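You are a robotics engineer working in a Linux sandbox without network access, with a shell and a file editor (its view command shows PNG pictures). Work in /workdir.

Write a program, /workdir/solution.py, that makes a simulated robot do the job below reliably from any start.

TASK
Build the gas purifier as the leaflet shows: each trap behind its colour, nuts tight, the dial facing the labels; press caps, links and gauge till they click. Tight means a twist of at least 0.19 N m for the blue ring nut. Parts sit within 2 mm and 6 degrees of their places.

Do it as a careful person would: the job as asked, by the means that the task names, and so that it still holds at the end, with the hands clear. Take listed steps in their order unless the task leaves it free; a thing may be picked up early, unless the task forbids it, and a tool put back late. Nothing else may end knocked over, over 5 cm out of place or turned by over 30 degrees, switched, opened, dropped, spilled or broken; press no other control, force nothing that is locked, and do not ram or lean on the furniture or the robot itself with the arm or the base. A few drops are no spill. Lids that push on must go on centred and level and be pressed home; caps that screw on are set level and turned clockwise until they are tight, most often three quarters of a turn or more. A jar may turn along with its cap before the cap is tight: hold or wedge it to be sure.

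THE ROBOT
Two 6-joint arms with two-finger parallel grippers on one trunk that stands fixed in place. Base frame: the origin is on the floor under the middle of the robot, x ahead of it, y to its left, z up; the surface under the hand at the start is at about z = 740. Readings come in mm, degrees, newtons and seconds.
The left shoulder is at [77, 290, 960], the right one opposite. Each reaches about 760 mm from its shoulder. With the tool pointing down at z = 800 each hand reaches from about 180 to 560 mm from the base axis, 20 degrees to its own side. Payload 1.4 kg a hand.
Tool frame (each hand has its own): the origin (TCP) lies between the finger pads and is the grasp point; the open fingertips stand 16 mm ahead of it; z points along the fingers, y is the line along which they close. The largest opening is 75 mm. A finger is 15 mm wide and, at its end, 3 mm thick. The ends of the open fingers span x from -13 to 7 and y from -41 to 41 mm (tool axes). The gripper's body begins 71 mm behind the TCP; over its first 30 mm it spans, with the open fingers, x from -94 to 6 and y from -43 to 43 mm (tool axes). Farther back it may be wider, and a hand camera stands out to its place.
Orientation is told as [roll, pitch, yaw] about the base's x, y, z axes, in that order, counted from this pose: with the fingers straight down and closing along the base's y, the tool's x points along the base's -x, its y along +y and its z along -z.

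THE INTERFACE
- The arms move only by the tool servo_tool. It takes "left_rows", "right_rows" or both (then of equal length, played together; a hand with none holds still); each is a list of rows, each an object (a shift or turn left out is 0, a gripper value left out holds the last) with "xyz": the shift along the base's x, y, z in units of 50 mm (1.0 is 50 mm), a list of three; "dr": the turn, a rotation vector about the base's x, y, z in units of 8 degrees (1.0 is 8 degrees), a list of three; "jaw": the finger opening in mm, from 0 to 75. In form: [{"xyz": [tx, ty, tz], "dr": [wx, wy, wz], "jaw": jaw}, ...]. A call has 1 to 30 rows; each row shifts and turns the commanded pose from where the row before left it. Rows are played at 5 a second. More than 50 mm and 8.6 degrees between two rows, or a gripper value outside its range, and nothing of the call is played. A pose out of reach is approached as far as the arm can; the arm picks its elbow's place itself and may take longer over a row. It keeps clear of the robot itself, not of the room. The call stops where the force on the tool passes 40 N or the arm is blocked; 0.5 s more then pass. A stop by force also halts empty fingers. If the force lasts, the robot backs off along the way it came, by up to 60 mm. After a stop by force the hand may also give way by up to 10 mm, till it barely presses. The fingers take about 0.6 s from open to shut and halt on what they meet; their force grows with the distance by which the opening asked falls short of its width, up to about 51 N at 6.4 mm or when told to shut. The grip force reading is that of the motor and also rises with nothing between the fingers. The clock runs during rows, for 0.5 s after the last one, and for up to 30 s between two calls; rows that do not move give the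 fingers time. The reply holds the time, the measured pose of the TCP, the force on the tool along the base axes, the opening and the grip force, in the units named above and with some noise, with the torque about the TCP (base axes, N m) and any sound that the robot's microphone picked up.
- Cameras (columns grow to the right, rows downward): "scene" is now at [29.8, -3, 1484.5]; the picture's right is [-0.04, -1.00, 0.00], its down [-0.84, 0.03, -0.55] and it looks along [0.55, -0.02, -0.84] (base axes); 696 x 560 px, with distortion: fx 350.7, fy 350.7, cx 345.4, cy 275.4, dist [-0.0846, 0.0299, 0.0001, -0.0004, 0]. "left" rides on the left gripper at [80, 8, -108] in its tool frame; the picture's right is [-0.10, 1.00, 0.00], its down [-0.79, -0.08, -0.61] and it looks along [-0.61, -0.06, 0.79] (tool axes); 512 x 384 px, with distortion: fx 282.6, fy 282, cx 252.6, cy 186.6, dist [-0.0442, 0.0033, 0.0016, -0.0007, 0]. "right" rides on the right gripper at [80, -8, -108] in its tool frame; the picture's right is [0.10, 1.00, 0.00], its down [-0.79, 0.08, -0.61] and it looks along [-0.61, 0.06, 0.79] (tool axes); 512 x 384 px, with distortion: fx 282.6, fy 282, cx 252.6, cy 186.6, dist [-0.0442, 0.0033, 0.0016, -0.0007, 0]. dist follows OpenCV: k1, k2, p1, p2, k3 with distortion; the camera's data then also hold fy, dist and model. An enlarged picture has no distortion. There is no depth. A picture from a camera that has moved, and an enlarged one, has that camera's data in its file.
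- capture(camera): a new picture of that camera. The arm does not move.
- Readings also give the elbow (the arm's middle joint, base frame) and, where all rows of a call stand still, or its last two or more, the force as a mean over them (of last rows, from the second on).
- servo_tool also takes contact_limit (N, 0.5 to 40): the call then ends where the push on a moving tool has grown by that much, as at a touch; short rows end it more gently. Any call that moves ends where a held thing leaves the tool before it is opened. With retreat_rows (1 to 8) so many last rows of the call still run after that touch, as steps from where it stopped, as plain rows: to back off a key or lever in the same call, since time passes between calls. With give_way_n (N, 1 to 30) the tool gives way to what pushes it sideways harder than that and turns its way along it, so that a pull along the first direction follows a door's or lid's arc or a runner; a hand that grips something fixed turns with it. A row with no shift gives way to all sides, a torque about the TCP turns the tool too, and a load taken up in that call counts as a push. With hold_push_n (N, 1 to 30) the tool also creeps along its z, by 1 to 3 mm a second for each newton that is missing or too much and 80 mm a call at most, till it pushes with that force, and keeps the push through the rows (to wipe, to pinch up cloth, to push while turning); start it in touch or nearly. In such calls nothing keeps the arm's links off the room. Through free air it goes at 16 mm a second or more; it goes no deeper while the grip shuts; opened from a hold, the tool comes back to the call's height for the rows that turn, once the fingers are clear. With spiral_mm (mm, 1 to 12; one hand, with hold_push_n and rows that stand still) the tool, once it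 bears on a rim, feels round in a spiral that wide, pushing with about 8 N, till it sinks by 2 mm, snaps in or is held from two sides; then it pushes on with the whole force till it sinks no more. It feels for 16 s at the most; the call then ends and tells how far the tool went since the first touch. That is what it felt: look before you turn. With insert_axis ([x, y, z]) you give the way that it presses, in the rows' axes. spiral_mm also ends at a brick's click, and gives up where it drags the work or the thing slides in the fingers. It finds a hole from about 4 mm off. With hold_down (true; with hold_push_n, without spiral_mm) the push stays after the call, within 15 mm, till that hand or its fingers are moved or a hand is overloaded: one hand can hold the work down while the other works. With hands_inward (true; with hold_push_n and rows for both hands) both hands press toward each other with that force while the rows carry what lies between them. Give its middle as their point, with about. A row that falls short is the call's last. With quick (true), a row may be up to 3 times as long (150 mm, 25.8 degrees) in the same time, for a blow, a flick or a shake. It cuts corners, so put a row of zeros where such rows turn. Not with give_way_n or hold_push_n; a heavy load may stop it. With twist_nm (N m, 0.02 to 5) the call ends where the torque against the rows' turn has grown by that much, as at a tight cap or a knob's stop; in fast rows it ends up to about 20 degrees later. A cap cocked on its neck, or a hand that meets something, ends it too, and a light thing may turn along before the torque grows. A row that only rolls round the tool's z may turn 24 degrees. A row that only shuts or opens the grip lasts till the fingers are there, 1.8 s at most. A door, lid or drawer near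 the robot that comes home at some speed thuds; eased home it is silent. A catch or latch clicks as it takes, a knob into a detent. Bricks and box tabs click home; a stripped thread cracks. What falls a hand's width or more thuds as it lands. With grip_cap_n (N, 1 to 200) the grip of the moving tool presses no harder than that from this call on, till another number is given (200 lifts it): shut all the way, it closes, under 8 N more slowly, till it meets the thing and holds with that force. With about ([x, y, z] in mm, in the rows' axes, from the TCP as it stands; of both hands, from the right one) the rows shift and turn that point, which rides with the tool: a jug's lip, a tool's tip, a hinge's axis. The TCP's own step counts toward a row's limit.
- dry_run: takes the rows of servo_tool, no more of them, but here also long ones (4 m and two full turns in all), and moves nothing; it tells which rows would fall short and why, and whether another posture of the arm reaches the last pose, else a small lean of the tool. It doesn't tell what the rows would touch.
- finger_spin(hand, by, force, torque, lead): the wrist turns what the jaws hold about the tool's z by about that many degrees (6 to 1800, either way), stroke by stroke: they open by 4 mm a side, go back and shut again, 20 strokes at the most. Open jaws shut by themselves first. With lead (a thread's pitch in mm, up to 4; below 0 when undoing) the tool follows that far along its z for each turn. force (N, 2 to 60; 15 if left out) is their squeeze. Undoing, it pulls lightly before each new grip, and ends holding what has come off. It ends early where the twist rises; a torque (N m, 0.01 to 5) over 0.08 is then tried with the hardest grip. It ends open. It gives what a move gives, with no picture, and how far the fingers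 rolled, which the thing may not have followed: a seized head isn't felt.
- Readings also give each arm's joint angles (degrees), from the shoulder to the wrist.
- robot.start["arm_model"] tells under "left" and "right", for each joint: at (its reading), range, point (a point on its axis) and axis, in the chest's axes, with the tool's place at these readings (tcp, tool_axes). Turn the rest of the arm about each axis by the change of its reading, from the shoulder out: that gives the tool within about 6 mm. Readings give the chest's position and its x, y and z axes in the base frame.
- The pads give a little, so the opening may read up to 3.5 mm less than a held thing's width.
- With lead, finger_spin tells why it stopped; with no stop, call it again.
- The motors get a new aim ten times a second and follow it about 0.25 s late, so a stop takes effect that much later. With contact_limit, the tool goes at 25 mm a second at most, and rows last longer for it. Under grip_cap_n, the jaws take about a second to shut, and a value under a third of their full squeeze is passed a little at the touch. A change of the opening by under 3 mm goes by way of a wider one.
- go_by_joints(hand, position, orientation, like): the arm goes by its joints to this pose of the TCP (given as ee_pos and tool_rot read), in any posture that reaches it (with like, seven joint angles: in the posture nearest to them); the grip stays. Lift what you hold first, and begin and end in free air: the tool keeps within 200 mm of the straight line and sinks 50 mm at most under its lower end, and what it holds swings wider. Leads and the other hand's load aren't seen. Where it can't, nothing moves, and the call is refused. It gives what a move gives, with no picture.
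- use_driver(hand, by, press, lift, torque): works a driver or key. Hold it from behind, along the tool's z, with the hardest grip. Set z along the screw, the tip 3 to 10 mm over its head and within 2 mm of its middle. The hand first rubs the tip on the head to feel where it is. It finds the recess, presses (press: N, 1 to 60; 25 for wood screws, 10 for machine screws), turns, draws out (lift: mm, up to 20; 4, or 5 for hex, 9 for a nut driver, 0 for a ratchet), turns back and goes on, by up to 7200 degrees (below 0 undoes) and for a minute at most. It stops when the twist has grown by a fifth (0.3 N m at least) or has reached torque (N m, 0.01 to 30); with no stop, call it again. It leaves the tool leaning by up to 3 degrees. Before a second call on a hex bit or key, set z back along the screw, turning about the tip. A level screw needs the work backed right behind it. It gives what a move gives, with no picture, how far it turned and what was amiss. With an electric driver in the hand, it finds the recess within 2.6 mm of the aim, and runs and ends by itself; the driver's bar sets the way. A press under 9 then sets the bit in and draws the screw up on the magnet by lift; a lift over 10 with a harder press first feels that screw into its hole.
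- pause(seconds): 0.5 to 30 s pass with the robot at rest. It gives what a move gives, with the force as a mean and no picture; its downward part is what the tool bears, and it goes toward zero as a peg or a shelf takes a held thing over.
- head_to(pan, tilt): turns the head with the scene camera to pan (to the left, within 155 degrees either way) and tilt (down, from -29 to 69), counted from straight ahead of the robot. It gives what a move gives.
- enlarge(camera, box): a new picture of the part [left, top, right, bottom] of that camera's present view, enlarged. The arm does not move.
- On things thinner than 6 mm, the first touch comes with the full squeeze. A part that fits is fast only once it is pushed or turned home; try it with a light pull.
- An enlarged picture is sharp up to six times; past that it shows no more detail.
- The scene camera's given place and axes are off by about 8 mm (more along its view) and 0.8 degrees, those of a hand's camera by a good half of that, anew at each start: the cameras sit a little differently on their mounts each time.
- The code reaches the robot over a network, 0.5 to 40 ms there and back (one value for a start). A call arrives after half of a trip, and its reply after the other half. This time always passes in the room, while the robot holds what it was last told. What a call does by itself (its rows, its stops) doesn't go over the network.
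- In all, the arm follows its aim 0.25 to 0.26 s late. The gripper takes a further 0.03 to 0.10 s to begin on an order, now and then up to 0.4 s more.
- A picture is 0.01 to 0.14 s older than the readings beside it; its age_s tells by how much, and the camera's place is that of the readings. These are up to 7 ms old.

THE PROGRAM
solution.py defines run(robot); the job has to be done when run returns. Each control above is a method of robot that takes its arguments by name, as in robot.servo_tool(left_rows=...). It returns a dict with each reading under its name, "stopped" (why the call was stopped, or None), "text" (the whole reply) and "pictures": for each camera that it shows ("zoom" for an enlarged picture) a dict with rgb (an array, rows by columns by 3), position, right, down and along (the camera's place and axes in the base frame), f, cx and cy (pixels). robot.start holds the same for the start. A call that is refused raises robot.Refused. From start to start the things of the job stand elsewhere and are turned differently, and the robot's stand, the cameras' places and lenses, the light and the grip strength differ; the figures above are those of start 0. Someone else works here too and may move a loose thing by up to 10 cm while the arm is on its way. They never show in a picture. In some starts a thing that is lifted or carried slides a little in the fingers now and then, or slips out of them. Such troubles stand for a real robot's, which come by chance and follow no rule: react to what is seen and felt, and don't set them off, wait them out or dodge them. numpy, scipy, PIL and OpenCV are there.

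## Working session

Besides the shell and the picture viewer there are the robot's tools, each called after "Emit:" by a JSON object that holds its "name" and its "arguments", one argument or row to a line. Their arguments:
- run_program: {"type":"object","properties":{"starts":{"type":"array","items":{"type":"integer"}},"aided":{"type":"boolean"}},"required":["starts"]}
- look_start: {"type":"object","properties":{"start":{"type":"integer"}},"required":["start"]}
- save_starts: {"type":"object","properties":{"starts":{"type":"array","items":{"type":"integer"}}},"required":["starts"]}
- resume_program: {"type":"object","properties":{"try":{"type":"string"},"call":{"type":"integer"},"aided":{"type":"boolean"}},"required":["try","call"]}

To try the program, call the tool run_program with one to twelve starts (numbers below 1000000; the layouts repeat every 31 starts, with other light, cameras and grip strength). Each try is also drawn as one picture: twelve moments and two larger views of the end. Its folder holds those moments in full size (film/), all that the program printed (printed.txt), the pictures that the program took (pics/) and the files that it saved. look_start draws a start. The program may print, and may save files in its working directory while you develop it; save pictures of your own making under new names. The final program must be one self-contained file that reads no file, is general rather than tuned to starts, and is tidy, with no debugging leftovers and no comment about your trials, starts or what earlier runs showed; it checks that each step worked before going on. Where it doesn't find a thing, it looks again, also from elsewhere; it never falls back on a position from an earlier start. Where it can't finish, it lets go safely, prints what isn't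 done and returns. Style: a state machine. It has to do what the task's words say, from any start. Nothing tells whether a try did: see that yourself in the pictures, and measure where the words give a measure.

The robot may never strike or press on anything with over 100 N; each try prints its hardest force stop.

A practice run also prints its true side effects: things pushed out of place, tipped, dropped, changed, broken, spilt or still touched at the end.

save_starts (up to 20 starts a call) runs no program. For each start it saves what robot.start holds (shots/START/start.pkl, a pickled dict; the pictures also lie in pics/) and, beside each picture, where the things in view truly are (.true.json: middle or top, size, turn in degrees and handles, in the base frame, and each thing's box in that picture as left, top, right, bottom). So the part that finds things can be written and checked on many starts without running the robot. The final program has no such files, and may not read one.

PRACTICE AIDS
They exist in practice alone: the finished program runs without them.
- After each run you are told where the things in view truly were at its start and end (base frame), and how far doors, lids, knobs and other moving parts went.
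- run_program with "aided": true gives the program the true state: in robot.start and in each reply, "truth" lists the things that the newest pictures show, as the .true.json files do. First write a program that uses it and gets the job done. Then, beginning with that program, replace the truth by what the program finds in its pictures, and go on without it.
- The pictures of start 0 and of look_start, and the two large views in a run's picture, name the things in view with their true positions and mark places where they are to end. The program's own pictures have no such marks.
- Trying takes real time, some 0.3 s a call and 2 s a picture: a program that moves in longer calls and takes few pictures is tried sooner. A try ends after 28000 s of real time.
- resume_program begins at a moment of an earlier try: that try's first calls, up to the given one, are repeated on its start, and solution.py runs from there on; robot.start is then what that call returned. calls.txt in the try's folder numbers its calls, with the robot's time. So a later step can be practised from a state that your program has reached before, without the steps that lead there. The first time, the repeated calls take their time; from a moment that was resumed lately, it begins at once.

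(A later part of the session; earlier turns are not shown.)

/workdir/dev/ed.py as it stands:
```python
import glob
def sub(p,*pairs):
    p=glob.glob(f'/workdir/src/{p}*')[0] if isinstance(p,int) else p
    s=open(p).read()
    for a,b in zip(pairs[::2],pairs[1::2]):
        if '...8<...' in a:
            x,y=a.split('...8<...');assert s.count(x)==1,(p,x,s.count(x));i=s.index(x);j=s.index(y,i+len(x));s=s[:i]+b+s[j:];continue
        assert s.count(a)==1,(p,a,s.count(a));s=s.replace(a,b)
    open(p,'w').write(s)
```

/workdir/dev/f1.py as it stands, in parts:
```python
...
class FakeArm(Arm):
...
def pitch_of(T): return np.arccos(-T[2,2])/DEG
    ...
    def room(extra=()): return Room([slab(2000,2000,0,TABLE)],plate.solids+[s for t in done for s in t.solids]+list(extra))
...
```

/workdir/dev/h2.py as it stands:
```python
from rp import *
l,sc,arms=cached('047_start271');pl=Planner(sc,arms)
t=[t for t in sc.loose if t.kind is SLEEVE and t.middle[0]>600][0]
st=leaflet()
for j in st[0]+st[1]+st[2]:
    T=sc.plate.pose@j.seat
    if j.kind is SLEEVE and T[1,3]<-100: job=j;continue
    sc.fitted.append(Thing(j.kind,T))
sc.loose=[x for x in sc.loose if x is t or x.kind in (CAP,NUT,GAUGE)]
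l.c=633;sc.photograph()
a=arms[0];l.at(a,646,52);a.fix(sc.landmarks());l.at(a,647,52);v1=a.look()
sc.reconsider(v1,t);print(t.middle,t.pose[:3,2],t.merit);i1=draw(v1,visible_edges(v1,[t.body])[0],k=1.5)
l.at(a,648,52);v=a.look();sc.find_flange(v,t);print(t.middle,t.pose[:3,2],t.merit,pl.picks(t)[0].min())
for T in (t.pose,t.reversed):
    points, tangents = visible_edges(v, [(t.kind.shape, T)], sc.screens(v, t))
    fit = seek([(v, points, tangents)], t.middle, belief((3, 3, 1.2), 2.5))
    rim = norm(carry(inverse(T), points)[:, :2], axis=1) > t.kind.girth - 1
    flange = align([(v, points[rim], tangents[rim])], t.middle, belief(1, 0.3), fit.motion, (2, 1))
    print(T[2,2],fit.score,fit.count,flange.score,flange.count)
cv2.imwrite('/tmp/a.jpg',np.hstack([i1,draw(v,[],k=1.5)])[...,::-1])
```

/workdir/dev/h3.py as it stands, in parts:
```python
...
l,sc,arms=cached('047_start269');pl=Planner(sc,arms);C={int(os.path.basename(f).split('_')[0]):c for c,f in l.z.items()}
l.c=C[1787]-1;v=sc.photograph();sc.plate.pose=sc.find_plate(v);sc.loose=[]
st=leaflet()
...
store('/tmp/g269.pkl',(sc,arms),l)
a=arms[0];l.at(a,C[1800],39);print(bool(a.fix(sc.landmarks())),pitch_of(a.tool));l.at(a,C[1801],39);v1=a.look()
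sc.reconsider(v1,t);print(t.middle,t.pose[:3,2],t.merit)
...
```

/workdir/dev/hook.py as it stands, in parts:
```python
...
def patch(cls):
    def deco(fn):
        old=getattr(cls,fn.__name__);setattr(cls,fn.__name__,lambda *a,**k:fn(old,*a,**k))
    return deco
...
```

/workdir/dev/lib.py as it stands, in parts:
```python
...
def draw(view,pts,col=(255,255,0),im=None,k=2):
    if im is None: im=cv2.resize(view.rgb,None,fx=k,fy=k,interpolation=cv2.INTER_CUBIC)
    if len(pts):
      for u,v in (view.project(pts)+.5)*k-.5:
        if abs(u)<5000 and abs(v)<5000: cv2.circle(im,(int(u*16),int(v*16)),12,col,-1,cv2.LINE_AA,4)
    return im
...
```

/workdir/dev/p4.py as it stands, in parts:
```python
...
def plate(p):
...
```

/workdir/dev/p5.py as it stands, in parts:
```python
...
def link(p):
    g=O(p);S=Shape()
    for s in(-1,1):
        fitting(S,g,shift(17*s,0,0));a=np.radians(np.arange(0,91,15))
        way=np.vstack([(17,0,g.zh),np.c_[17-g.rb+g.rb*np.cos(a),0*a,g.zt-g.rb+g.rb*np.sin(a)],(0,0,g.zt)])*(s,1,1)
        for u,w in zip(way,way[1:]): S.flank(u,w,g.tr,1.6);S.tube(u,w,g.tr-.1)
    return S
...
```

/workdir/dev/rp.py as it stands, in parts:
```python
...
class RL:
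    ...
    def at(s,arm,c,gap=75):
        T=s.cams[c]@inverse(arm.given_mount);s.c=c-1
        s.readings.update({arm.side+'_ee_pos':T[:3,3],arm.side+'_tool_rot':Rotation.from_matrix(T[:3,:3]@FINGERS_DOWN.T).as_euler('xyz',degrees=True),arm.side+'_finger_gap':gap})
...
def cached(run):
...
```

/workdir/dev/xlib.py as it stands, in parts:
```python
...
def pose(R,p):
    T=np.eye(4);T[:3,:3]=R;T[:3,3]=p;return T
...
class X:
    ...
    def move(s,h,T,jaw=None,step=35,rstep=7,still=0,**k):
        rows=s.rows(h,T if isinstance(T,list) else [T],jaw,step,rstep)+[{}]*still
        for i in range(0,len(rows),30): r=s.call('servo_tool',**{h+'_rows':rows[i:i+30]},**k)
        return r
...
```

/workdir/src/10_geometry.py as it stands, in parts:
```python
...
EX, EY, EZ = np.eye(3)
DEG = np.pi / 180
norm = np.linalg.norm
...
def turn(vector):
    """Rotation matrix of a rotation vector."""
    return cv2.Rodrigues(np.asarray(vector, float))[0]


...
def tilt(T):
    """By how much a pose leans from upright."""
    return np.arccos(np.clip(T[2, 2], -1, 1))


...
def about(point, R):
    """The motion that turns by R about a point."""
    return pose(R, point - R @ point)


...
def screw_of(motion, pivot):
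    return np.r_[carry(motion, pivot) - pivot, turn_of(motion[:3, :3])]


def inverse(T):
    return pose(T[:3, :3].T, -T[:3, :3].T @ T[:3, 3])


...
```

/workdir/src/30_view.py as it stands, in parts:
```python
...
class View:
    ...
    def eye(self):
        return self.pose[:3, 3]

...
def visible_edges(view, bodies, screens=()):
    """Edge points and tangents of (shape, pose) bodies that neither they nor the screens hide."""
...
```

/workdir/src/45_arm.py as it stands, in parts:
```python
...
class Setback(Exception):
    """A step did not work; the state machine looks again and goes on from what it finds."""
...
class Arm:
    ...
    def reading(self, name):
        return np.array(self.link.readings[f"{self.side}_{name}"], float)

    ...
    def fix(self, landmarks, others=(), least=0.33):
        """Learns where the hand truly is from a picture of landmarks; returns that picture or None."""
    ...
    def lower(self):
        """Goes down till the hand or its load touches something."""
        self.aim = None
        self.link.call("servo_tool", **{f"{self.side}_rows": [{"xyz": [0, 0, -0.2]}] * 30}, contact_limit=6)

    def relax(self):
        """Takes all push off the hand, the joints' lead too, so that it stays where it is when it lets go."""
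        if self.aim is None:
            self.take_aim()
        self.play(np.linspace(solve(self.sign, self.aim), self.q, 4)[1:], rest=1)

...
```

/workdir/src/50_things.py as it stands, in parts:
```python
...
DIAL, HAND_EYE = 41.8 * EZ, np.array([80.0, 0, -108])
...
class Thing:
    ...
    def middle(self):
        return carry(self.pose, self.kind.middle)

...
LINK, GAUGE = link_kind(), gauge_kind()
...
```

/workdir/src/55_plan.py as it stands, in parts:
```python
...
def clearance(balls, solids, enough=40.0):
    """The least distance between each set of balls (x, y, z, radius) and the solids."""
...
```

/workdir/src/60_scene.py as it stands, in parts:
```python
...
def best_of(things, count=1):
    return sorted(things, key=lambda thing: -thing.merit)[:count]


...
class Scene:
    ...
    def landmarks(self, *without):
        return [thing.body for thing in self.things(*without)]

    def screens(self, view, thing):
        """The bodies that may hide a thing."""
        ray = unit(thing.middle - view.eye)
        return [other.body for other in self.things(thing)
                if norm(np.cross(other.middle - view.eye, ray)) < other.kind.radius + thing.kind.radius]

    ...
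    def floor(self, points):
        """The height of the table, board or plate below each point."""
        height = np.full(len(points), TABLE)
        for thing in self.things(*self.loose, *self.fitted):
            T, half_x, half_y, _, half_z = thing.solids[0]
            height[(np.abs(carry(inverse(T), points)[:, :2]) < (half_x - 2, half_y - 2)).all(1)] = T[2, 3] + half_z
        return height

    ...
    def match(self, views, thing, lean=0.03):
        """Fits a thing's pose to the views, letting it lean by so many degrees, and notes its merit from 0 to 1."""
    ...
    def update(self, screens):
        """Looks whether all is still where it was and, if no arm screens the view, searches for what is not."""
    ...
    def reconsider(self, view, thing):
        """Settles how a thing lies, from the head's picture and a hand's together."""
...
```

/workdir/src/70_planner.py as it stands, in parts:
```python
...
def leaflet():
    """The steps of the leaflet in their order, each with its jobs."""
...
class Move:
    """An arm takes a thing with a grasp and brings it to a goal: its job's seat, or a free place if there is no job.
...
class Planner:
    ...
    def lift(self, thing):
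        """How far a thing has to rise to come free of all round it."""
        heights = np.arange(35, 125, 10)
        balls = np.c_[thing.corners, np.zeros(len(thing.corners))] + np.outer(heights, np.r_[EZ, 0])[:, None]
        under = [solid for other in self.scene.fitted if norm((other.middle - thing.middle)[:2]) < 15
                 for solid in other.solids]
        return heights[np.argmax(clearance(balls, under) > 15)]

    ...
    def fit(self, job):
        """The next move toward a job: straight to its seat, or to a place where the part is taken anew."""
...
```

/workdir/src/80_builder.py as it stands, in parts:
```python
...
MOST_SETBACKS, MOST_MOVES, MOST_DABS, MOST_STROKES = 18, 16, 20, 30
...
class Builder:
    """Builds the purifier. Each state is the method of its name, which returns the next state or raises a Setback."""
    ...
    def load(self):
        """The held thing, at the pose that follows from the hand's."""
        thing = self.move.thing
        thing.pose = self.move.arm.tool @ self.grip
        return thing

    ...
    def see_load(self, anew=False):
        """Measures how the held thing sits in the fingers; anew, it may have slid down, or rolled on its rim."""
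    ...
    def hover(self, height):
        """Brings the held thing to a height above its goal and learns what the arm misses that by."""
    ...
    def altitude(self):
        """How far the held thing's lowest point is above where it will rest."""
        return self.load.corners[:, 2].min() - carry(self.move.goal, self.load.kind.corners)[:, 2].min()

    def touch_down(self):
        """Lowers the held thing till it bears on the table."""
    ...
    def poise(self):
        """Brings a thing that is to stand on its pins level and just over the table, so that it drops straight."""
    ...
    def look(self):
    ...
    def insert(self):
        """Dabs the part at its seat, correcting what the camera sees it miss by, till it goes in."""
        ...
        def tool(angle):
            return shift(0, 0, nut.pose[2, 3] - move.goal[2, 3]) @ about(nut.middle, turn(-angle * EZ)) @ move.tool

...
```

```bash
cd /workdir/dev; sed -i 's/;sc.plate.pose=sc.find_plate(v);sc.loose/;sc.loose/' h3.py; time python3 h3.py
```

```text
[443.52  30.73 762.2 ] gauge [ 434.57 -430.91  769.41] [-0.03  0.4   0.92] 0.49447455479445
False 10.824844808718847
[ 432.85 -425.1   770.84] [ 0. -0.  1.] 0.2202201142009553
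33 8.0
pitch 15.693628284193723 [ 0.03 -0.39  0.92]
-48 0.217 70 1.2 [ -0.98  -0.11   2.77  -1.89 -53.43   0.19] 0.11
-42 0.207 71 0.5 [ -3.57   0.98   3.8    2.18 -42.19   1.05] 0.38
-36 0.184 73 -1.2 [ -2.36   0.15   2.71   0.01 -36.14  -0.38] 0.09
-30 0.181 74 -1.4 [ -2.06  -0.22   0.68  -1.33 -28.88   0.98] 0.01
-24 0.219 71 1.4 [  0.39  -0.5    3.47  -6.14 -26.19  -0.63] 0.04
-18 0.174 73 -1.9 [ -2.63   0.09   0.36   0.19 -18.27  -0.02] -0.03
-12 0.169 72 -2.2 [ -2.15   0.13   1.24   0.32 -10.64  -0.58] -0.07
-6 0.198 67 -0.1 [-1.56  0.41  2.3  -0.32 -5.22  1.46] 0.03
0 0.251 62 3.2 [ 0.92 -0.62  4.3  -5.37 -1.92 -1.58] -0.01
6 0.293 54 5.0 [ 1.04 -0.62  4.52 -5.18  5.55 -1.86] -0.07
12 0.246 53 2.4 [-3.64  0.95  3.5   1.84 12.42  1.98] 0.12
18 0.252 53 2.8 [-3.66  1.    3.47  1.99 18.36  1.94] 0.12
24 0.264 52 3.3 [-3.57  1.01  3.68  1.54 24.53  2.  ] 0.12
30 0.241 52 2.1 [-1.54  0.51  3.18  0.33 30.17  1.38] 0.11
36 0.261 52 3.1 [-3.75  0.91  3.42  2.03 36.18  2.62] 0.1
42 0.206 51 0.3 [-1.57  0.54  3.24 -0.05 42.14  1.33] 0.15
48 0.204 53 0.2 [-1.53  0.47  3.18  0.98 48.03  1.58] 0.14
pitch 15.32827275784881 [ 0.04 -0.39  0.92]
-48 0.352 30 4.6 [ -2.39   0.03   2.71  -1.42 -48.16   0.77] 0.22
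-42 0.336 30 4.1 [ -2.44   0.03   2.79  -1.74 -41.76   0.93] 0.21
-36 0.357 30 4.7 [ -3.1    0.23   2.32   0.4  -35.42  -0.09] 0.22
-30 0.331 28 3.7 [ -2.56   0.03   2.48  -1.02 -29.24   0.57] 0.2
-24 0.34 27 3.8 [ -2.55   0.15   2.88  -0.81 -23.44   0.08] 0.23
-18 0.343 27 3.9 [ -2.47   0.07   2.59  -1.1  -17.43   0.3 ] 0.18
-12 0.35 26 3.9 [ -2.49   0.04   2.58  -1.35 -11.4    0.41] 0.16
-6 0.357 26 4.1 [-2.45  0.03  2.66 -1.58 -5.42  0.33] 0.16
0 0.381 26 4.7 [-2.89  0.08  2.72 -0.66  0.73  0.43] 0.21
6 0.373 25 4.3 [-2.83  0.12  2.8  -0.61  6.69  0.24] 0.02
12 0.353 26 4.0 [-2.58  0.15  2.91 -0.8  12.56 -0.15] 0.02
18 0.394 26 5.0 [-1.41  0.58  4.46 -1.98 18.37  1.14] 0.1
24 0.345 26 3.8 [-2.44  0.06  2.64 -1.23 24.56 -0.16] 0.03
30 0.355 26 4.0 [-2.46  0.04  2.67 -1.58 30.58 -0.17] 0.01
36 0.37 25 4.2 [-2.95  0.1   2.67 -0.86 36.8   0.33] 0.03
42 0.383 25 4.6 [-1.55  0.55  4.27 -2.08 42.41  0.86] 0.1
48 0.354 26 4.0 [-2.63  0.15  2.87 -0.73 48.58 -0.31] 0.05
real	0m36.501s
user	0m33.750s
sys	0m1.833s
```

```bash
cd /workdir/dev; sed -i 's/^a=arms\[0\]/a=arms[1]/' h3.py; time python3 h3.py
```

```text
[443.52  30.73 762.2 ] gauge [ 434.57 -430.91  769.41] [-0.03  0.4   0.92] 0.49447455479445
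True 9.39678858578703
[ 434.68 -430.82  769.42] [-0.03  0.4   0.92] 0.5243186241656541
31 -14.999999999999998
pitch 14.028603600406953 [0.   0.02 1.  ]
-48 0.51 129 40.0 [  0.38  -0.46   1.04  -0.11 -47.17  -0.41] 0.13
-42 0.491 137 39.9 [  0.38  -0.48   1.03  -0.15 -42.97  -0.39] 0.1
-36 0.508 132 40.7 [  0.37  -0.51   1.02  -0.23 -34.11  -0.31] 0.12
-30 0.508 138 42.5 [  0.37  -0.47   0.99  -0.1  -30.12  -0.45] 0.1
-24 0.617 127 52.9 [  0.37  -0.54   0.99  -0.31 -23.74  -0.3 ] 0.12
-18 0.629 120 51.5 [  0.43  -0.52   1.23  -0.26 -23.69  -0.28] 0.13
-12 0.666 101 47.1 [  0.37  -0.54   0.99  -0.23 -12.45  -0.31] -0.03
-6 0.67 98 46.0 [ 0.37 -0.54  1.02 -0.23 -6.06 -0.32] -0.03
0 0.674 98 46.4 [ 0.37 -0.53  1.01 -0.19 -0.07 -0.32] 0.01
6 0.666 98 45.7 [ 0.37 -0.54  1.02 -0.18  5.94 -0.32] 0.0
12 0.654 99 45.0 [ 0.37 -0.51  1.01 -0.07 11.96 -0.38] 0.02
18 0.663 98 45.4 [ 0.36 -0.52  1.   -0.07 17.95 -0.37] 0.0
24 0.65 98 44.1 [ 0.37 -0.51  0.99 -0.02 23.95 -0.4 ] -0.02
30 0.644 99 44.0 [ 0.37 -0.52  1.   -0.06 29.96 -0.38] 0.0
36 0.662 98 45.2 [ 0.38 -0.52  0.99 -0.03 35.95 -0.4 ] 0.0
42 0.656 98 44.7 [ 0.37 -0.52  0.99 -0.04 41.94 -0.39] -0.02
48 0.672 98 46.3 [ 0.39 -0.53  1.03 -0.07 47.94 -0.38] -0.0
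pitch 13.951937917081812 [0.01 0.02 1.  ]
-48 0.492 132 38.6 [  0.29  -0.5    0.75  -0.18 -47.45  -0.29] 0.04
-42 0.48 139 38.9 [  0.35  -0.43   0.91   0.05 -38.25  -0.46] 0.03
-36 0.526 133 43.3 [  0.33  -0.43   0.88   0.06 -32.23  -0.46] 0.03
-30 0.511 138 43.0 [  0.31  -0.47   0.78  -0.02 -30.21  -0.36] 0.01
-24 0.62 127 53.3 [  0.29  -0.57   0.77  -0.34 -23.71  -0.17] 0.01
-18 0.572 120 44.6 [  0.32  -0.47   0.79  -0.02 -19.54  -0.37] -0.04
-12 0.664 101 46.9 [  0.31  -0.49   0.79  -0.07 -12.44  -0.36] -0.14
-6 0.663 98 45.4 [ 0.3  -0.5   0.76 -0.07 -6.04 -0.33] -0.14
0 0.668 98 45.9 [ 0.31 -0.48  0.77  0.01 -0.07 -0.34] -0.12
6 0.659 98 45.0 [ 0.32 -0.48  0.81  0.05  5.91 -0.35] -0.14
12 0.665 99 46.1 [ 0.3  -0.48  0.77  0.07 11.95 -0.37] -0.1
18 0.656 98 44.7 [ 0.29 -0.51  0.75 -0.02 17.94 -0.32] -0.11
24 0.655 99 45.0 [ 0.3  -0.51  0.75 -0.01 23.96 -0.33] -0.11
30 0.659 99 45.5 [ 0.31 -0.5   0.77  0.03 29.96 -0.33] -0.09
36 0.669 98 46.0 [ 0.32 -0.5   0.8   0.07 35.94 -0.32] -0.12
42 0.654 98 44.5 [ 0.33 -0.5   0.83  0.07 41.91 -0.33] -0.1
48 0.667 98 45.7 [ 0.32 -0.49  0.8   0.15 47.91 -0.33] -0.09
real	0m18.125s
user	0m15.624s
sys	0m0.307s
```

View /tmp/a.jpg

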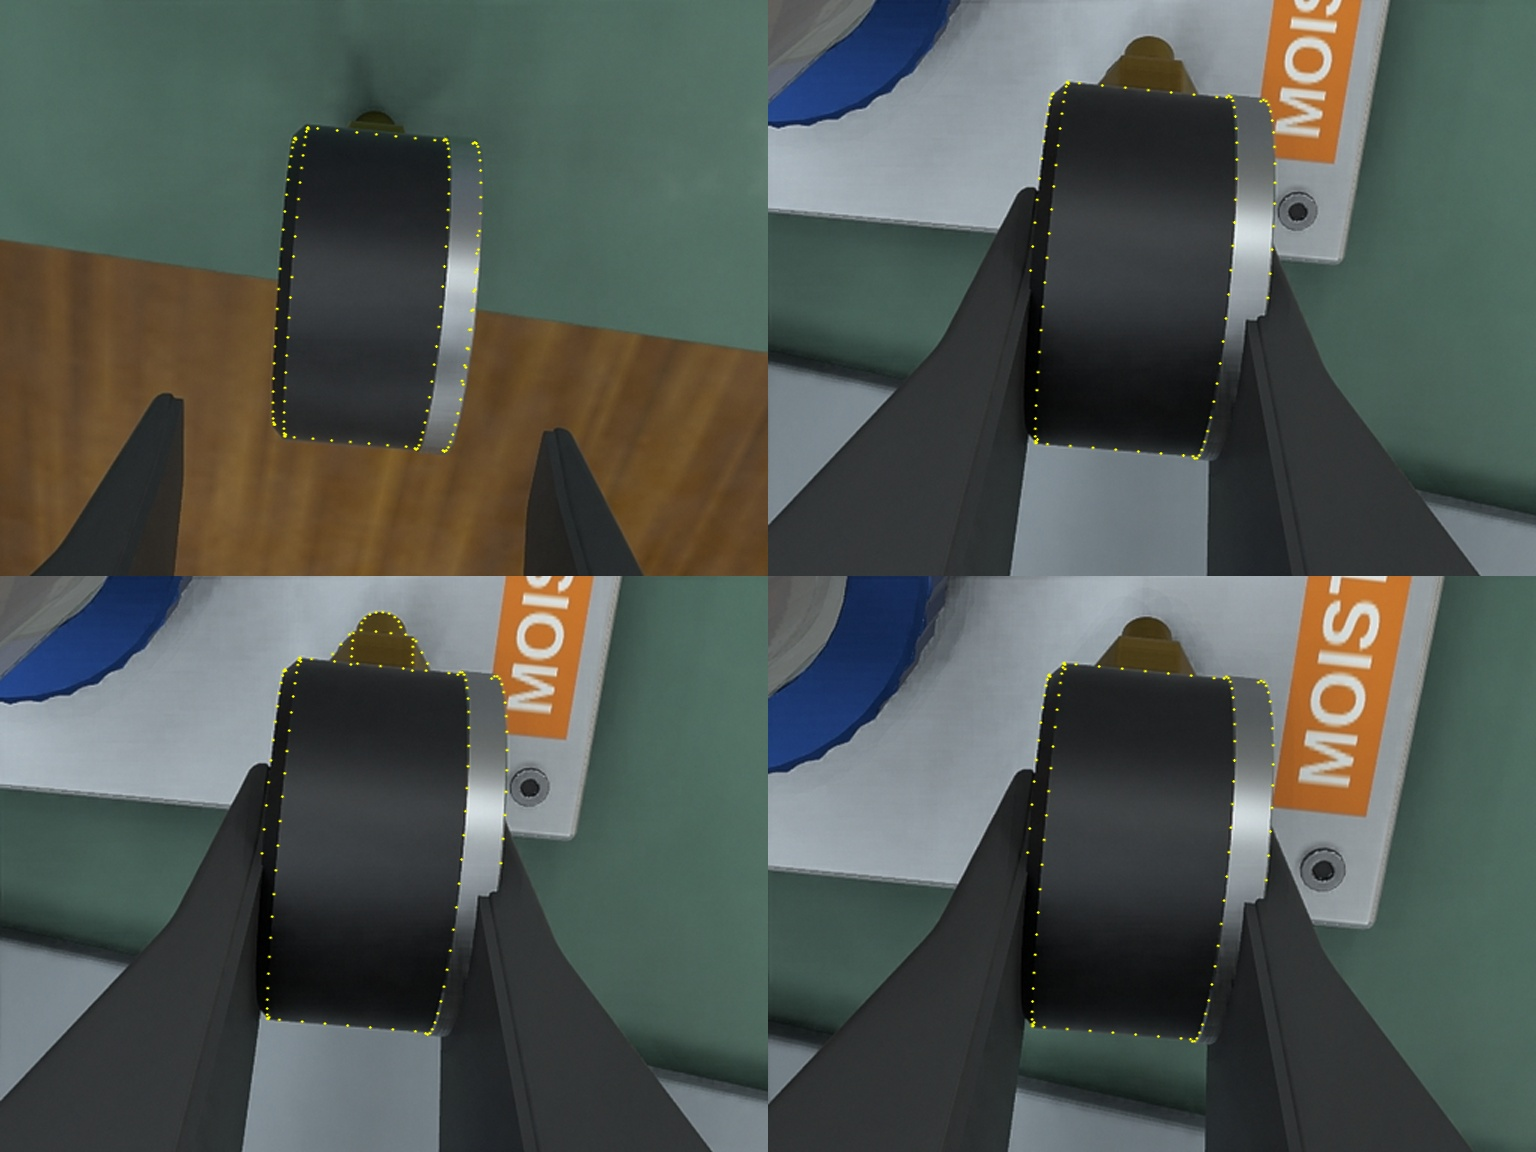

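```bash
cd /workdir; sed -n 1,186p src/30_view.py | grep -n "def colours" -A32; for r in 039 040 046; do ls runs/${r}_*/d 2>/dev/null | wc -l; done
```

```text
49:    def colours(self):
50-        """Where each colour is, with the green table top as the measure of the light."""
51-        rgb = cv2.GaussianBlur(self.rgb, (0, 0), 1).astype(np.float32)
52-        sample = rgb[::6, ::6].copy()
53-        green = cv2.inRange(cv2.cvtColor(sample, cv2.COLOR_RGB2HSV), (105.0, 0.12, 30.0), (178.0, 0.4, 250.0)) > 0
54-        rgb *= (0.79, 1, 0.89) / np.median(sample[green], 0) if green.mean() > 0.03 else 1 / sample.mean()
55-        hue, depth, light = cv2.split(cv2.cvtColor(rgb, cv2.COLOR_RGB2HSV, rgb))
56-        depth *= light > 0.22
57-        greenish = depth * ((hue > 95) & (hue < 192))
58-        return {"table": (greenish > 0.09) & (depth < 0.33) & (light > 0.45), "clear": greenish < 0.17,
59-                "light": (depth < 0.14) & (light > 0.9) & (greenish < 0.1), "pale": (depth < 0.2) & (light > 0.6),
60-                "black": (depth < 0.15) & (light < 0.88) & (greenish < 0.06) | (depth < 0.3) & (light < 0.42),
61-                "red": (hue < 13) & (depth > 0.48) & (light > 0.5), "green": (greenish > 0.29) & (light < 1.2),
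62-                "orange": (hue > 12) & (hue < 42) & (depth > 0.28) & (light > 0.4),
63-                "copper": (hue > 7) & (hue < 62) & (depth > 0.3), "blue": (hue > 205) & (hue < 235) & (depth > 0.45)}
64-
65-    def project(self, points):
66-        local = carry(inverse(self.pose), points)
67-        return self.centre + self.f * local[..., :2] / np.maximum(local[..., 2:], 1e-3)
68-
69-    def shows(self, points, border=3):
70-        """Which points lie in the picture, and in its free part if it has one."""
71-        pixels = self.project(points)
72-        inside = ((pixels > border) & (pixels < self.size - 1 - border)).all(-1)
73-        if self.free is not None:
74-            cols, rows = pixels[inside].round().astype(int).T
75-            inside[inside] = self.free[rows, cols] > 0
76-        return inside
77-
78-    @property
79-    def whole(self):
80-        whole = copy(self)
81-        whole.free = None
869
339
303
```

```bash
cd /workdir; cp -r src /tmp/src_bak_1050
PYTHONPATH=dev python3 - <<'E'
from ed import sub
sub(60,'''            return fit.score + flange.score + 0.05 * T[2, 2]
''','''            return fit.score + np.average([flange.score, 0.8 * fit.score], weights=[flange.count, 5]) + 0.05 * T[2, 2]
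''','''        """Turns a tube end for end if the picture shows its flange at the other end."""''',
'''        """Turns a tube end for end if the picture shows its flange at the other end; a hidden end tells nothing."""''',
'''        return best_of([self.match(views, other, 10) for other in tried] + [thing])[0]
''','''        for other in tried:
            self.match(views, other, 10)
            other.merit *= 0.75 if self.would_topple(other) else 1
        return best_of(tried + [thing])[0]

    def would_topple(self, thing):
        """Whether a thing leans on its pins with nothing near to hold it up."""
        if thing.kind not in (LINK, GAUGE) or not 7 * DEG < tilt(thing.pose) < 45 * DEG:
            return False
        alone = clearance(np.insert(thing.corners, 3, 0, 1), self.room(thing).solids) > 5
        return alone and not np.ptp(self.floor(thing.corners))
''')
sub(70,'''            if later > 5 and later''','''            if later > (3.5 if thing.kind.round else 5) and later''')
sub(80,'''    def see_load(self, anew=False):
        """Measures how the held thing sits in the fingers; anew, it may have slid down, or rolled on its rim."""
''','''    def see_load(self, anew=False, in_the_open=False):
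        """Measures how the held thing sits in the fingers; anew, it may have slid down, or rolled on its rim.

        A gauge that is held by its faces is searched for a roll only in the open, since a port looks like its pin."""
''','''            rolls = range(-24, 25, 6) if thing.kind is GAUGE and self.move.arm.gap > 30 else [0]
            guesses = [(thing.pose @ about(DIAL, turn(roll * DEG * EY)), (2.5, 0.5, 2.5), (4, 4, 1.5),
                        0.012 * np.sqrt(abs(roll))) for roll in rolls]
''','''            most, doubt = (24, 0.012) if self.move.arm.gap > 30 else (60 * in_the_open, 0.003)
            rolls = range(-most, most + 1, 6) if thing.kind is GAUGE else [0]
            guesses = [(thing.pose @ about(DIAL, turn(roll * DEG * EY)), (2.5, 0.5, 2.5), (4, 4, 1.5),
                        doubt * np.sqrt(abs(roll))) for roll in rolls]
''','''        scene.update(carried.arm.screens() if carried else ())
''','''        scene.update(carried.arm.screens() if carried else ())
        if carried and carried.thing.kind is GAUGE:
            self.see_load(anew=True, in_the_open=True)
''','''        self.move, self.grip, self.likeness, self.bias = None, np.eye(4), 0.0, np.zeros(3)
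''','''        self.move, self.grip, self.likeness, self.bias, self.landings = None, np.eye(4), 0.0, np.zeros(3), 0
''','''            self.prepared, self.plate_goal = False, None
            raise Setback(f"no hand''','''            self.prepared, self.plate_goal = False, None
            self.scene.loose = [thing for thing in self.scene.loose if thing.kind is not jobs[0].kind]
            raise Setback(f"no hand''','''        height = self.planner.lift(thing)
''','''        height, self.landings = self.planner.lift(thing), 0
''','''        """Sets the thing on the table and lets it go; should that be needed again, it is done another way."""
''','''        """Sets the thing on the table and lets it go: by sight, each time another way, and at last by feel alone."""
''','''        self.hover(7)
        if not (self.poise() if Thing(thing.kind, goal).on_pins else self.touch_down()):
            raise Setback(f"the {thing.kind.name} does not get down to the table")
''','''        self.landings += 1
        if self.landings > MOST_LANDINGS:
            arm.lower()
            arm.relax()
        else:
            self.hover(7)
            if not (self.poise() if Thing(thing.kind, goal).on_pins else self.touch_down()):
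                raise Setback(f"the {thing.kind.name} does not get down to the table")
''','''MOST_SETBACKS, MOST_MOVES, MOST_DABS, MOST_STROKES = 18, 16, 20, 30''','''MOST_SETBACKS, MOST_MOVES, MOST_DABS, MOST_STROKES, MOST_LANDINGS = 18, 16, 20, 30, 2''')
E
awk 'length>120' src/*.py; cd dev; python3 h2.py; cat > h3.py <<'E'
from rp import *
from f1 import pitch_of
l,sc,arms=cached('047_start269');pl=Planner(sc,arms);C={int(os.path.basename(f).split('_')[0]):c for c,f in l.z.items()}
sc.loose=[];st=leaflet()
sc.fitted=[Thing(j.kind,sc.plate.pose@j.seat) for j in sum(st[:-1],[])]
l.c=C[1787]-1;sc.update(());t=sc.loose[0];print(sc.plate.middle,t.kind.name,t.middle,t.pose[:3,2],t.merit)
a=arms[1];l.at(a,C[1800],39);print(bool(a.fix(sc.landmarks())),pitch_of(a.tool));l.at(a,C[1801],39);v1=a.look()
sc.reconsider(v1,t);print(t.middle,t.pose[:3,2],t.merit)
l.at(a,C[1802],39);v=a.look();ims=[draw(v,visible_edges(v,[t.body])[0],k=1)]
sc.loose=[]
b=Builder.__new__(Builder);b.scene=sc;b.move=Move(0,a,t,31,None,None,None);b.grip=inverse(GAUGE.grasps[31])
for n in (1809,1853,1897,1945,1989,2016,2039,2066,2087,2108,2136):
    l.at(a,C[n],22);b.see_load(True,True);print(n,b.likeness,screw_of(GAUGE.grasps[31]@b.grip,DIAL)/np.repeat([1,DEG],3));l.at(a,C[n],22);v=a.look();ims.append(draw(v,visible_edges(v,[b.load.body])[0],k=1))
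cv2.imwrite('/tmp/a.jpg',cv2.resize(np.vstack([np.hstack(ims[i:i+4]) for i in (0,4,8)]),None,fx=.8,fy=.8,interpolation=cv2.INTER_AREA)[...,::-1])
E
time python3 h3.py
```

```text
[692.22  16.16 785.28] [-0.  0.  1.] 0.46623702693582186
[692.22  16.16 785.28] [-0.  0.  1.] 0.46623702693582186 4.577625014531254
0.9999999999999997 0.6283383811247826 212 0.0 0
-0.9999999999999997 0.5468642132673375 265 0.3036866613906251 108
[443.52  30.73 762.2 ] gauge [ 432.78 -425.05  770.91] [-0.  0.  1.] 0.4383167194992815
True 9.389426958137605
[ 432.89 -425.06  770.87] [-0.  0.  1.] 0.4906855570434436
1809 0.6068601688057182 [  0.35  -0.55   1.04  -0.28 -23.64  -0.34]
1853 0.5993888652992202 [  0.28  -0.58   0.97  -0.27 -23.7   -0.16]
1897 0.6126098361283424 [  0.3   -0.53   1.02  -0.02 -23.84  -0.19]
1945 0.6258138599116377 [  0.34  -0.53   1.18  -0.04 -24.13  -0.11]
1989 0.5948557456269374 [  0.22  -0.59   1.07  -0.17 -24.29   0.14]
2016 0.5831418073487484 [  3.12  -0.62  -0.15  -0.08 -27.57   0.32]
2039 0.668875634956341 [  3.13  -0.6   -0.26  -0.11 -27.72   0.17]
2066 0.5677848659613554 [  3.12  -0.67  -0.34  -0.05 -27.83   0.48]
2087 0.6171881217309533 [  3.21  -0.55  -0.36  -0.13 -27.66  -0.04]
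2108 0.5929335205045261 [  3.25  -0.56  -0.37  -0.13 -27.73  -0.09]
2136 0.5787028698721017 [  7.98  -0.53  -8.74  -0.23 -16.84   0.05]
real	0m26.928s
user	0m26.957s
sys	0m0.284s
```

```bash
cd /workdir; PYTHONPATH=dev python3 - <<'E'
from ed import sub
sub(80,'''        if carried and carried.thing.kind is GAUGE:
            self.see_load(anew=True, in_the_open=True)
''','''        if carried and carried.thing.kind is GAUGE and carried.arm.gap < 30:
            self.see_load(anew=True, in_the_open=True)
            carried.grasp = norm((GAUGE.grasps @ self.grip)[:, :3, :3] - np.eye(3), axis=(1, 2)).argmin()
''','''            self.prepared, self.plate_goal = False, None
            self.scene.loose = [thing for thing in self.scene.loose if thing.kind is not jobs[0].kind]
            raise Setback(f"no hand can get at the {jobs[0].kind.name}")
''','''            raise self.dead_end(jobs[0].kind)
''','''    def preparation(self):
''','''    def dead_end(self, kind):
        """Has the plate's place weighed again and, if that has not helped, the parts of a kind found afresh."""
        self.prepared, self.plate_goal, trouble = False, None, f"no hand can get at the {kind.name}"
        if self.trouble == trouble:
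            self.scene.loose = [thing for thing in self.scene.loose if thing.kind is not kind]
        return Setback(trouble)

    def preparation(self):
''')
E
awk 'length>120' src/*.py; cat dev/g1.py | head -30; for s in 249 250 252 255 257 259 262 266 275 276; do echo $s $(tail -1 runs/047_start$s/calls.txt); sed 's/Setback //' runs/047_start$s/printed.txt | cut -c1-90; done
```

```text
from lib import *
import time
def desc(t): return f'{t.middle.round()} t{np.degrees(np.arccos(min(t.pose[2,2],1))):.0f} h{np.degrees(heading(t.pose[:,1])):.0f} m{t.merit:.2f}'
def cut(v,t,half):
    c=v.project(t.middle).astype(int);x,y=np.clip(c-half,0,v.size-2*half);k=100/half
    im=cv2.resize(v.rgb[y:y+2*half,x:x+2*half],(200,200),interpolation=cv2.INTER_CUBIC)
    for u,w in (v.project(visible_edges(v,[t.body])[0])-(x,y)+.5)*k-.5: cv2.circle(im,(int(u*16),int(w*16)),6,(255,255,0),-1,cv2.LINE_AA,4)
    return im
if __name__=='__main__':
  ims=[]
  for run,n in [('034_start32',x) for x in(292,300,309,316,328,338)]+[('034_start34',x) for x in(257,264,270)]:
    b=head_at(run,call_of(run,n));sc=b.scene;sc.loose=[t for t in sc.loose if t.kind is not GAUGE];sc.held=[];t0=time.time();sc.search(sc.view)
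    g=[t for t in sc.loose if t.kind is GAUGE]
    if not g: print(run,n,'none');continue
    t=g[0];a=desc(t);ims.append(cut(sc.view,t,55));w=wide_before(run,n);t1=time.time();sc.reconsider(w,t);print(run,n,a,'->',desc(t),f'{t1-t0:.1f} {time.time()-t1:.1f}');ims.append(cut(w,t,90))
  mont(ims,'/tmp/a.png',6)
249 1599 1822.6 s enlarge
(carry): the seal sits badly in the fingers
(approach): the nut is not where it was
The purifier is built.
250 1817 2162.9 s enlarge
(carry): the seal sits badly in the fingers
(carry): the seal sits badly in the fingers
(carry): the seal sits badly in the fingers
The purifier is built.
252 1659 1840.7 s enlarge
(approach): the seal is not where it was
(press): stopped in row 4 (right hand): the arm was blocked (hand on something outside); t
The purifier is built.
255 1570 1812.4 s enlarge
(carry): the seal sits badly in the fingers
(carry): the seal sits badly in the fingers
The purifier is built.
257 1543 1861.9 s enlarge
(carry): stopped in row 7 (right hand): the held thing left the tool; the commanded pose i
(approach): the cap is not where it was
The purifier is built.
259 1666 1912.3 s enlarge
(carry): the seal sits badly in the fingers
(approach): the cap is not where it was
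The purifier is built.
262 1698 1901.6 s enlarge
(carry): the seal sits badly in the fingers
(carry): the seal sits badly in the fingers
(carry): stopped in row 14 (right hand): the held thing left the tool; the commanded pose 
The purifier is built.
266 1855 2102.7 s enlarge
(carry): the seal sits badly in the fingers
(tighten): the fingers missed the nut
(carry): stopped in row 26 (right hand): the held thing left the tool; the commanded pose 
The purifier is built.
275 2132 2386.0 s enlarge
(insert): the seal does not go in
(carry): the seal sits badly in the fingers
(carry): stopped in row 10 (left hand): the held thing left the tool; the commanded pose i
(carry): the seal sits badly in the fingers
(grasp): stopped in row 4 (right hand): the held thing left the tool; the commanded pose i
(approach): the link is not where it was
(grasp): stopped in row 4 (right hand): the held thing left the tool; the commanded pose i
(carry): stopped in row 12 (right hand): the held thing left the tool; the commanded pose 
The purifier is built.
276 1666 1946.8 s enlarge
The purifier is built.
```

View /tmp/a.jpg

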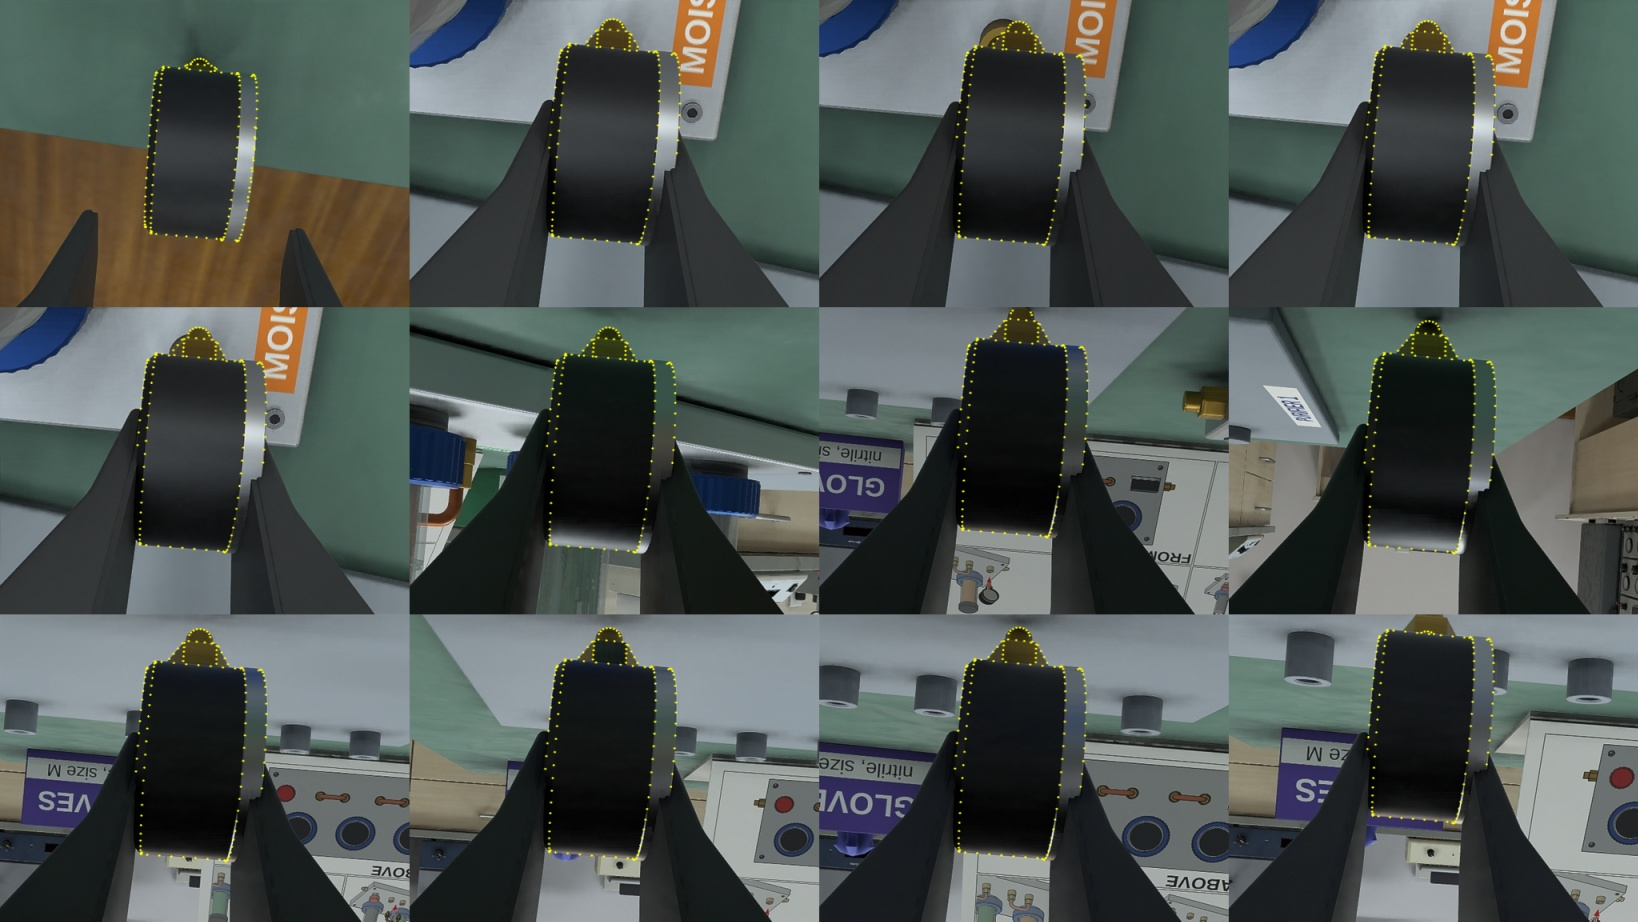

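```bash
cd /workdir; cat > dev/x_roll.py <<'E'
_F={}
STOP=lambda b:b.setbacks>6 or b.link.readings['time']>420
@patch(Scene)
def would_topple(old,s,t): return old(s,t) and _F.get('feel',False)
@patch(Builder)
def choose(old,b):
    global MOST_LANDINGS
    if not _F:
        g=[t for t in b.scene.loose if t.kind is GAUGE][0];_F['feel']=norm(g.middle[:2]-(433,-428))>20
        if _F['feel']: MOST_LANDINGS=0
    for job in sum(b.steps[:6],[]): job.done,job.turned=True,20
    b.prepared=True
    return old(b)
@patch(Builder)
def set_down(old,b):
    global MOST_LANDINGS
    r=old(b);MOST_LANDINGS=2;return r
@patch(Arm)
def lower(old,a):
    z=a.tool[2,3];old(a);log('   LOWER',z,a.tool[2,3],a.reading('ft_force'),_N['b'].altitude())
E
./mk "$(cat dev/x_roll.py)"
```

```text
(no output)
```

Emit:
{"name": "run_program", "arguments": {
  "starts": [269,271],
  "aided": true
}}

```text
start 269: the program ran to its end; ended at 133 s after 110 calls; force stops 0; side effects: none; picture: runs/049_start269/film.png
truly, at the start (base frame, mm): purifier plate middle [501.0, 31.0, 763.0], turned 95.0 degrees; seal disc middle [403.0, 431.0, 757.0], turned -90.0 degrees; orange moisture trap middle [473.0, 183.0, 770.0], turned 48.0 degrees; clear guard sleeve middle [309.0, 447.0, 785.0], turned -71.0 degrees; seal disc middle [403.0, 355.0, 757.0], turned -90.0 degrees; green oxygen trap middle [465.0, 491.0, 785.0], turned 43.0 degrees; seal disc middle [403.0, 279.0, 757.0], turned -90.0 degrees; black hydrocarbon trap middle [483.0, 355.0, 793.0], turned -90.0 degrees; clear guard sleeve middle [626.0, 128.0, 785.0], turned -76.0 degrees; blue ring nut middle [407.0, -179.0, 757.0], turned -90.0 degrees; sleeve cap middle [479.0, -245.0, 754.0], turned -178.0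 degrees; blue ring nut middle [407.0, -255.0, 757.0], turned -90.0 degrees; sleeve cap middle [496.0, -406.0, 747.0], turned -79.0 degrees; blue ring nut middle [407.0, -331.0, 757.0], turned -90.0 degrees; sleeve cap middle [645.0, -349.0, 747.0], turned -109.0 degrees; copper link middle [562.0, -409.0, 760.0], turned 157.0 degrees
truly, at the end (base frame, mm): purifier plate middle [501.0, 31.0, 763.0], turned 95.0 degrees; seal disc middle [403.0, 431.0, 757.0], turned -90.0 degrees; orange moisture trap middle [473.0, 183.0, 770.0], turned 48.0 degrees; clear guard sleeve middle [309.0, 447.0, 785.0], turned -71.0 degrees; seal disc middle [403.0, 355.0, 757.0], turned -90.0 degrees; green oxygen trap middle [465.0, 491.0, 785.0], turned 43.0 degrees; clear guard sleeve middle [563.0, 355.0, 793.0], turned -90.0 degrees; seal disc middle [403.0, 279.0, 757.0], turned -90.0 degrees; black hydrocarbon trap middle [483.0, 355.0, 793.0], turned -90.0 degrees; clear guard sleeve middle [626.0, 128.0, 785.0], turned -76.0 degrees; blue ring nut middle [407.0, -179.0, 757.0], turned -90.0 degrees; sleeve cap middle [479.0, -245.0, 754.0], turned -178.0 degrees; blue ring nut middle [407.0, -255.0, 757.0], turned -90.0 degrees; sleeve cap middle [496.0, -406.0, 747.0], turned -79.0 degrees; blue ring nut middle [407.0, -331.0, 757.0], turned -90.0 degrees; sleeve cap middle [645.0, -349.0, 747.0], turned -109.0 degrees
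The purifier is built.

start 271: the program ran to its end; ended at 167 s after 127 calls; force stops 0; side effects: none; picture: runs/049_start271/film.png
truly, at the start (base frame, mm): purifier plate middle [560.0, -50.0, 763.0], turned -90.0 degrees; seal disc middle [453.0, 331.0, 757.0], turned -90.0 degrees; orange moisture trap middle [515.0, 178.0, 793.0], turned -74.0 degrees; clear guard sleeve middle [343.0, 338.0, 759.0], turned 95.0 degrees; seal disc middle [453.0, 255.0, 757.0], turned -90.0 degrees; green oxygen trap middle [513.0, 412.0, 785.0], turned 65.0 degrees; clear guard sleeve middle [688.0, 19.0, 785.0], turned 122.0 degrees; seal disc middle [453.0, 179.0, 757.0], turned -90.0 degrees; black hydrocarbon trap middle [533.0, 309.0, 793.0], turned 127.0 degrees; clear guard sleeve middle [415.0, 15.0, 785.0], turned 137.0 degrees; blue ring nut middle [457.0, -279.0, 757.0], turned -90.0 degrees; sleeve cap middle [487.0, -515.0, 747.0], turned -156.0 degrees; blue ring nut middle [457.0, -355.0, 757.0], turned -90.0 degrees; sleeve cap middle [665.0, -338.0, 751.0], turned 123.0 degrees; blue ring nut middle [457.0, -431.0, 757.0], turned -90.0 degrees; sleeve cap middle [425.0, -59.0, 747.0], turned -62.0 degrees
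truly, at the end (base frame, mm): purifier plate middle [560.0, -50.0, 763.0], turned -90.0 degrees; seal disc middle [453.0, 331.0, 757.0], turned -90.0 degrees; orange moisture trap middle [515.0, 178.0, 793.0], turned -74.0 degrees; clear guard sleeve middle [343.0, 338.0, 759.0], turned 95.0 degrees; seal disc middle [453.0, 255.0, 757.0], turned -90.0 degrees; green oxygen trap middle [513.0, 412.0, 785.0], turned 65.0 degrees; clear guard sleeve middle [688.0, 19.0, 785.0], turned 122.0 degrees; seal disc middle [453.0, 179.0, 757.0], turned -90.0 degrees; black hydrocarbon trap middle [533.0, 309.0, 793.0], turned 127.0 degrees; clear guard sleeve middle [415.0, 15.0, 785.0], turned 137.0 degrees; blue ring nut middle [457.0, -279.0, 757.0], turned -90.0 degrees; sleeve cap middle [487.0, -515.0, 747.0], turned -156.0 degrees; blue ring nut middle [457.0, -355.0, 757.0], turned -90.0 degrees; sleeve cap middle [665.0, -338.0, 751.0], turned 123.0 degrees; blue ring nut middle [457.0, -431.0, 757.0], turned -90.0 degrees; sleeve cap middle [425.0, -59.0, 747.0], turned -62.0 degrees
The purifier is built.
```

```bash
cd /workdir; for s in 269 271; do sed -n '/^MOVE/,$p' runs/049_start$s/log.txt | grep -v absorb | cut -c1-170; done
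```

```text
MOVE gauge right cost2.1 g172 [ 434. -430.  770.] p25>16 seat [542. -77. 762.] 
APPROACH c58 t88
   reconsider [ 433.6 -429.6  770.4]/20(0.43) [ 432.6 -425.3  770.9]/0(0.45) #16
LOOK c65 t93
   #17 best 0.78/1315 [ 0.1  0.  -0. ][0. 0. 0.]
   plate 0.78   #18
CHOOSE c74 t99
MOVE gauge right cost1.5 g172 [ 433. -425.  771.] p16>16 seat [542. -77. 762.] 
APPROACH c74 t99
   #20 approach 0.80/192 [-0.3  0.1  0.8][ 0.  -0.3  0.1]
GRASP c80 t106
   gap 38.90
CARRY c84 t112
   see_load #21 0.70/176 [ 1.7  0.  -0.8][ 0.8 -0.8 -0.6] 
INSERT c88 t116
   miss [-2.4  1.1 12. ][-0.4  0.3  0.3] #22 0.67/175 fix0.76/744 F [ 1.4  0.4 -0.1] 
  ! heard: snap
   miss [-0.4  0.8  0.7][0.8 0.6 0.2] #23 0.66/153 fix0.76/650 F [-1.3  0.6  3.9] 
RELEASE c94 t123
CHECK c98 t128
   #25 check 0.78/174 [-0.5  0.2  1.4][ 0.4 -0.2  0.1]
LOOK c101 t128
   #26 best 0.75/1426 [-0.  0. -0.][-0.  0.  0.]
   plate 0.75   #27
CHOOSE c110 t132
FINISH c110 t132
END cpu 40.35 MB 209
MOVE gauge right cost7.3 g10 [ 373. -433.  771.] p8>8 table [360. -20. 740.] 
APPROACH c58 t89
   reconsider [ 373.1 -433.3  770.9]/0(0.59) [ 373.1 -433.1  771. ]/0(0.49) #16
   #17 approach 0.64/156 [ 0.3  0.  -0. ][-0.1  0.2  0.1]
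GRASP c65 t96
   gap 20.20
CARRY c69 t106
   see_load #18 0.62/122 [ 1.3 -0.2 -0.4][-0.8 -0.4  0.2] 
SET_DOWN c73 t110
  ! STOP stopped in row 3 (right hand): the force on the tool changed by as much as was asked; the commanded pose now lies on the row's line, as far along as the tool got
   LOWER 818.54 796.59 [-0.1 -0.5  1.1] -0.00
LOOK c79 t117
   #19 best 0.80/1320 [ 0. -0. -0.][ 0. -0. -0.]
   plate 0.80   #20
CHOOSE c88 t122
MOVE gauge left cost3.7 g31 [359. -21. 771.] p15>15 seat [532.  56. 762.] 
APPROACH c88 t122
   reconsider [359.4 -20.8 770.9]/0(0.64) [359.  -21.1 771.3]/0(0.59) #22
   #23 approach 0.73/162 [ 0.9 -0.   0.5][-0.2 -0.2  0.1]
GRASP c96 t133
   gap 20.20
CARRY c100 t142
   see_load #24 0.72/97 [1.8 0.6 0.3][ 0.3 -0.2  0.5] 
INSERT c105 t151
   miss [-0.3  3.4 11.7][0.4 0.1 0.3] #25 0.75/86 fix0.82/534 F [0.5 0.4 0.3] 
  ! heard: snap
   miss [-0.2  0.4  0.7][0.9 0.  0. ] #26 0.76/85 fix0.85/522 F [0.8 2.1 3.1] 
RELEASE c111 t157
CHECK c115 t162
   #28 check 0.71/161 [-0.3 -0.   0.8][0.2 0.1 0.1]
LOOK c118 t162
   #29 best 0.76/1489 [ 0.1 -0.  -0. ][ 0.   0.  -0.1]
   plate 0.76   #30
CHOOSE c127 t167
FINISH c127 t167
END cpu 49.60 MB 199
```

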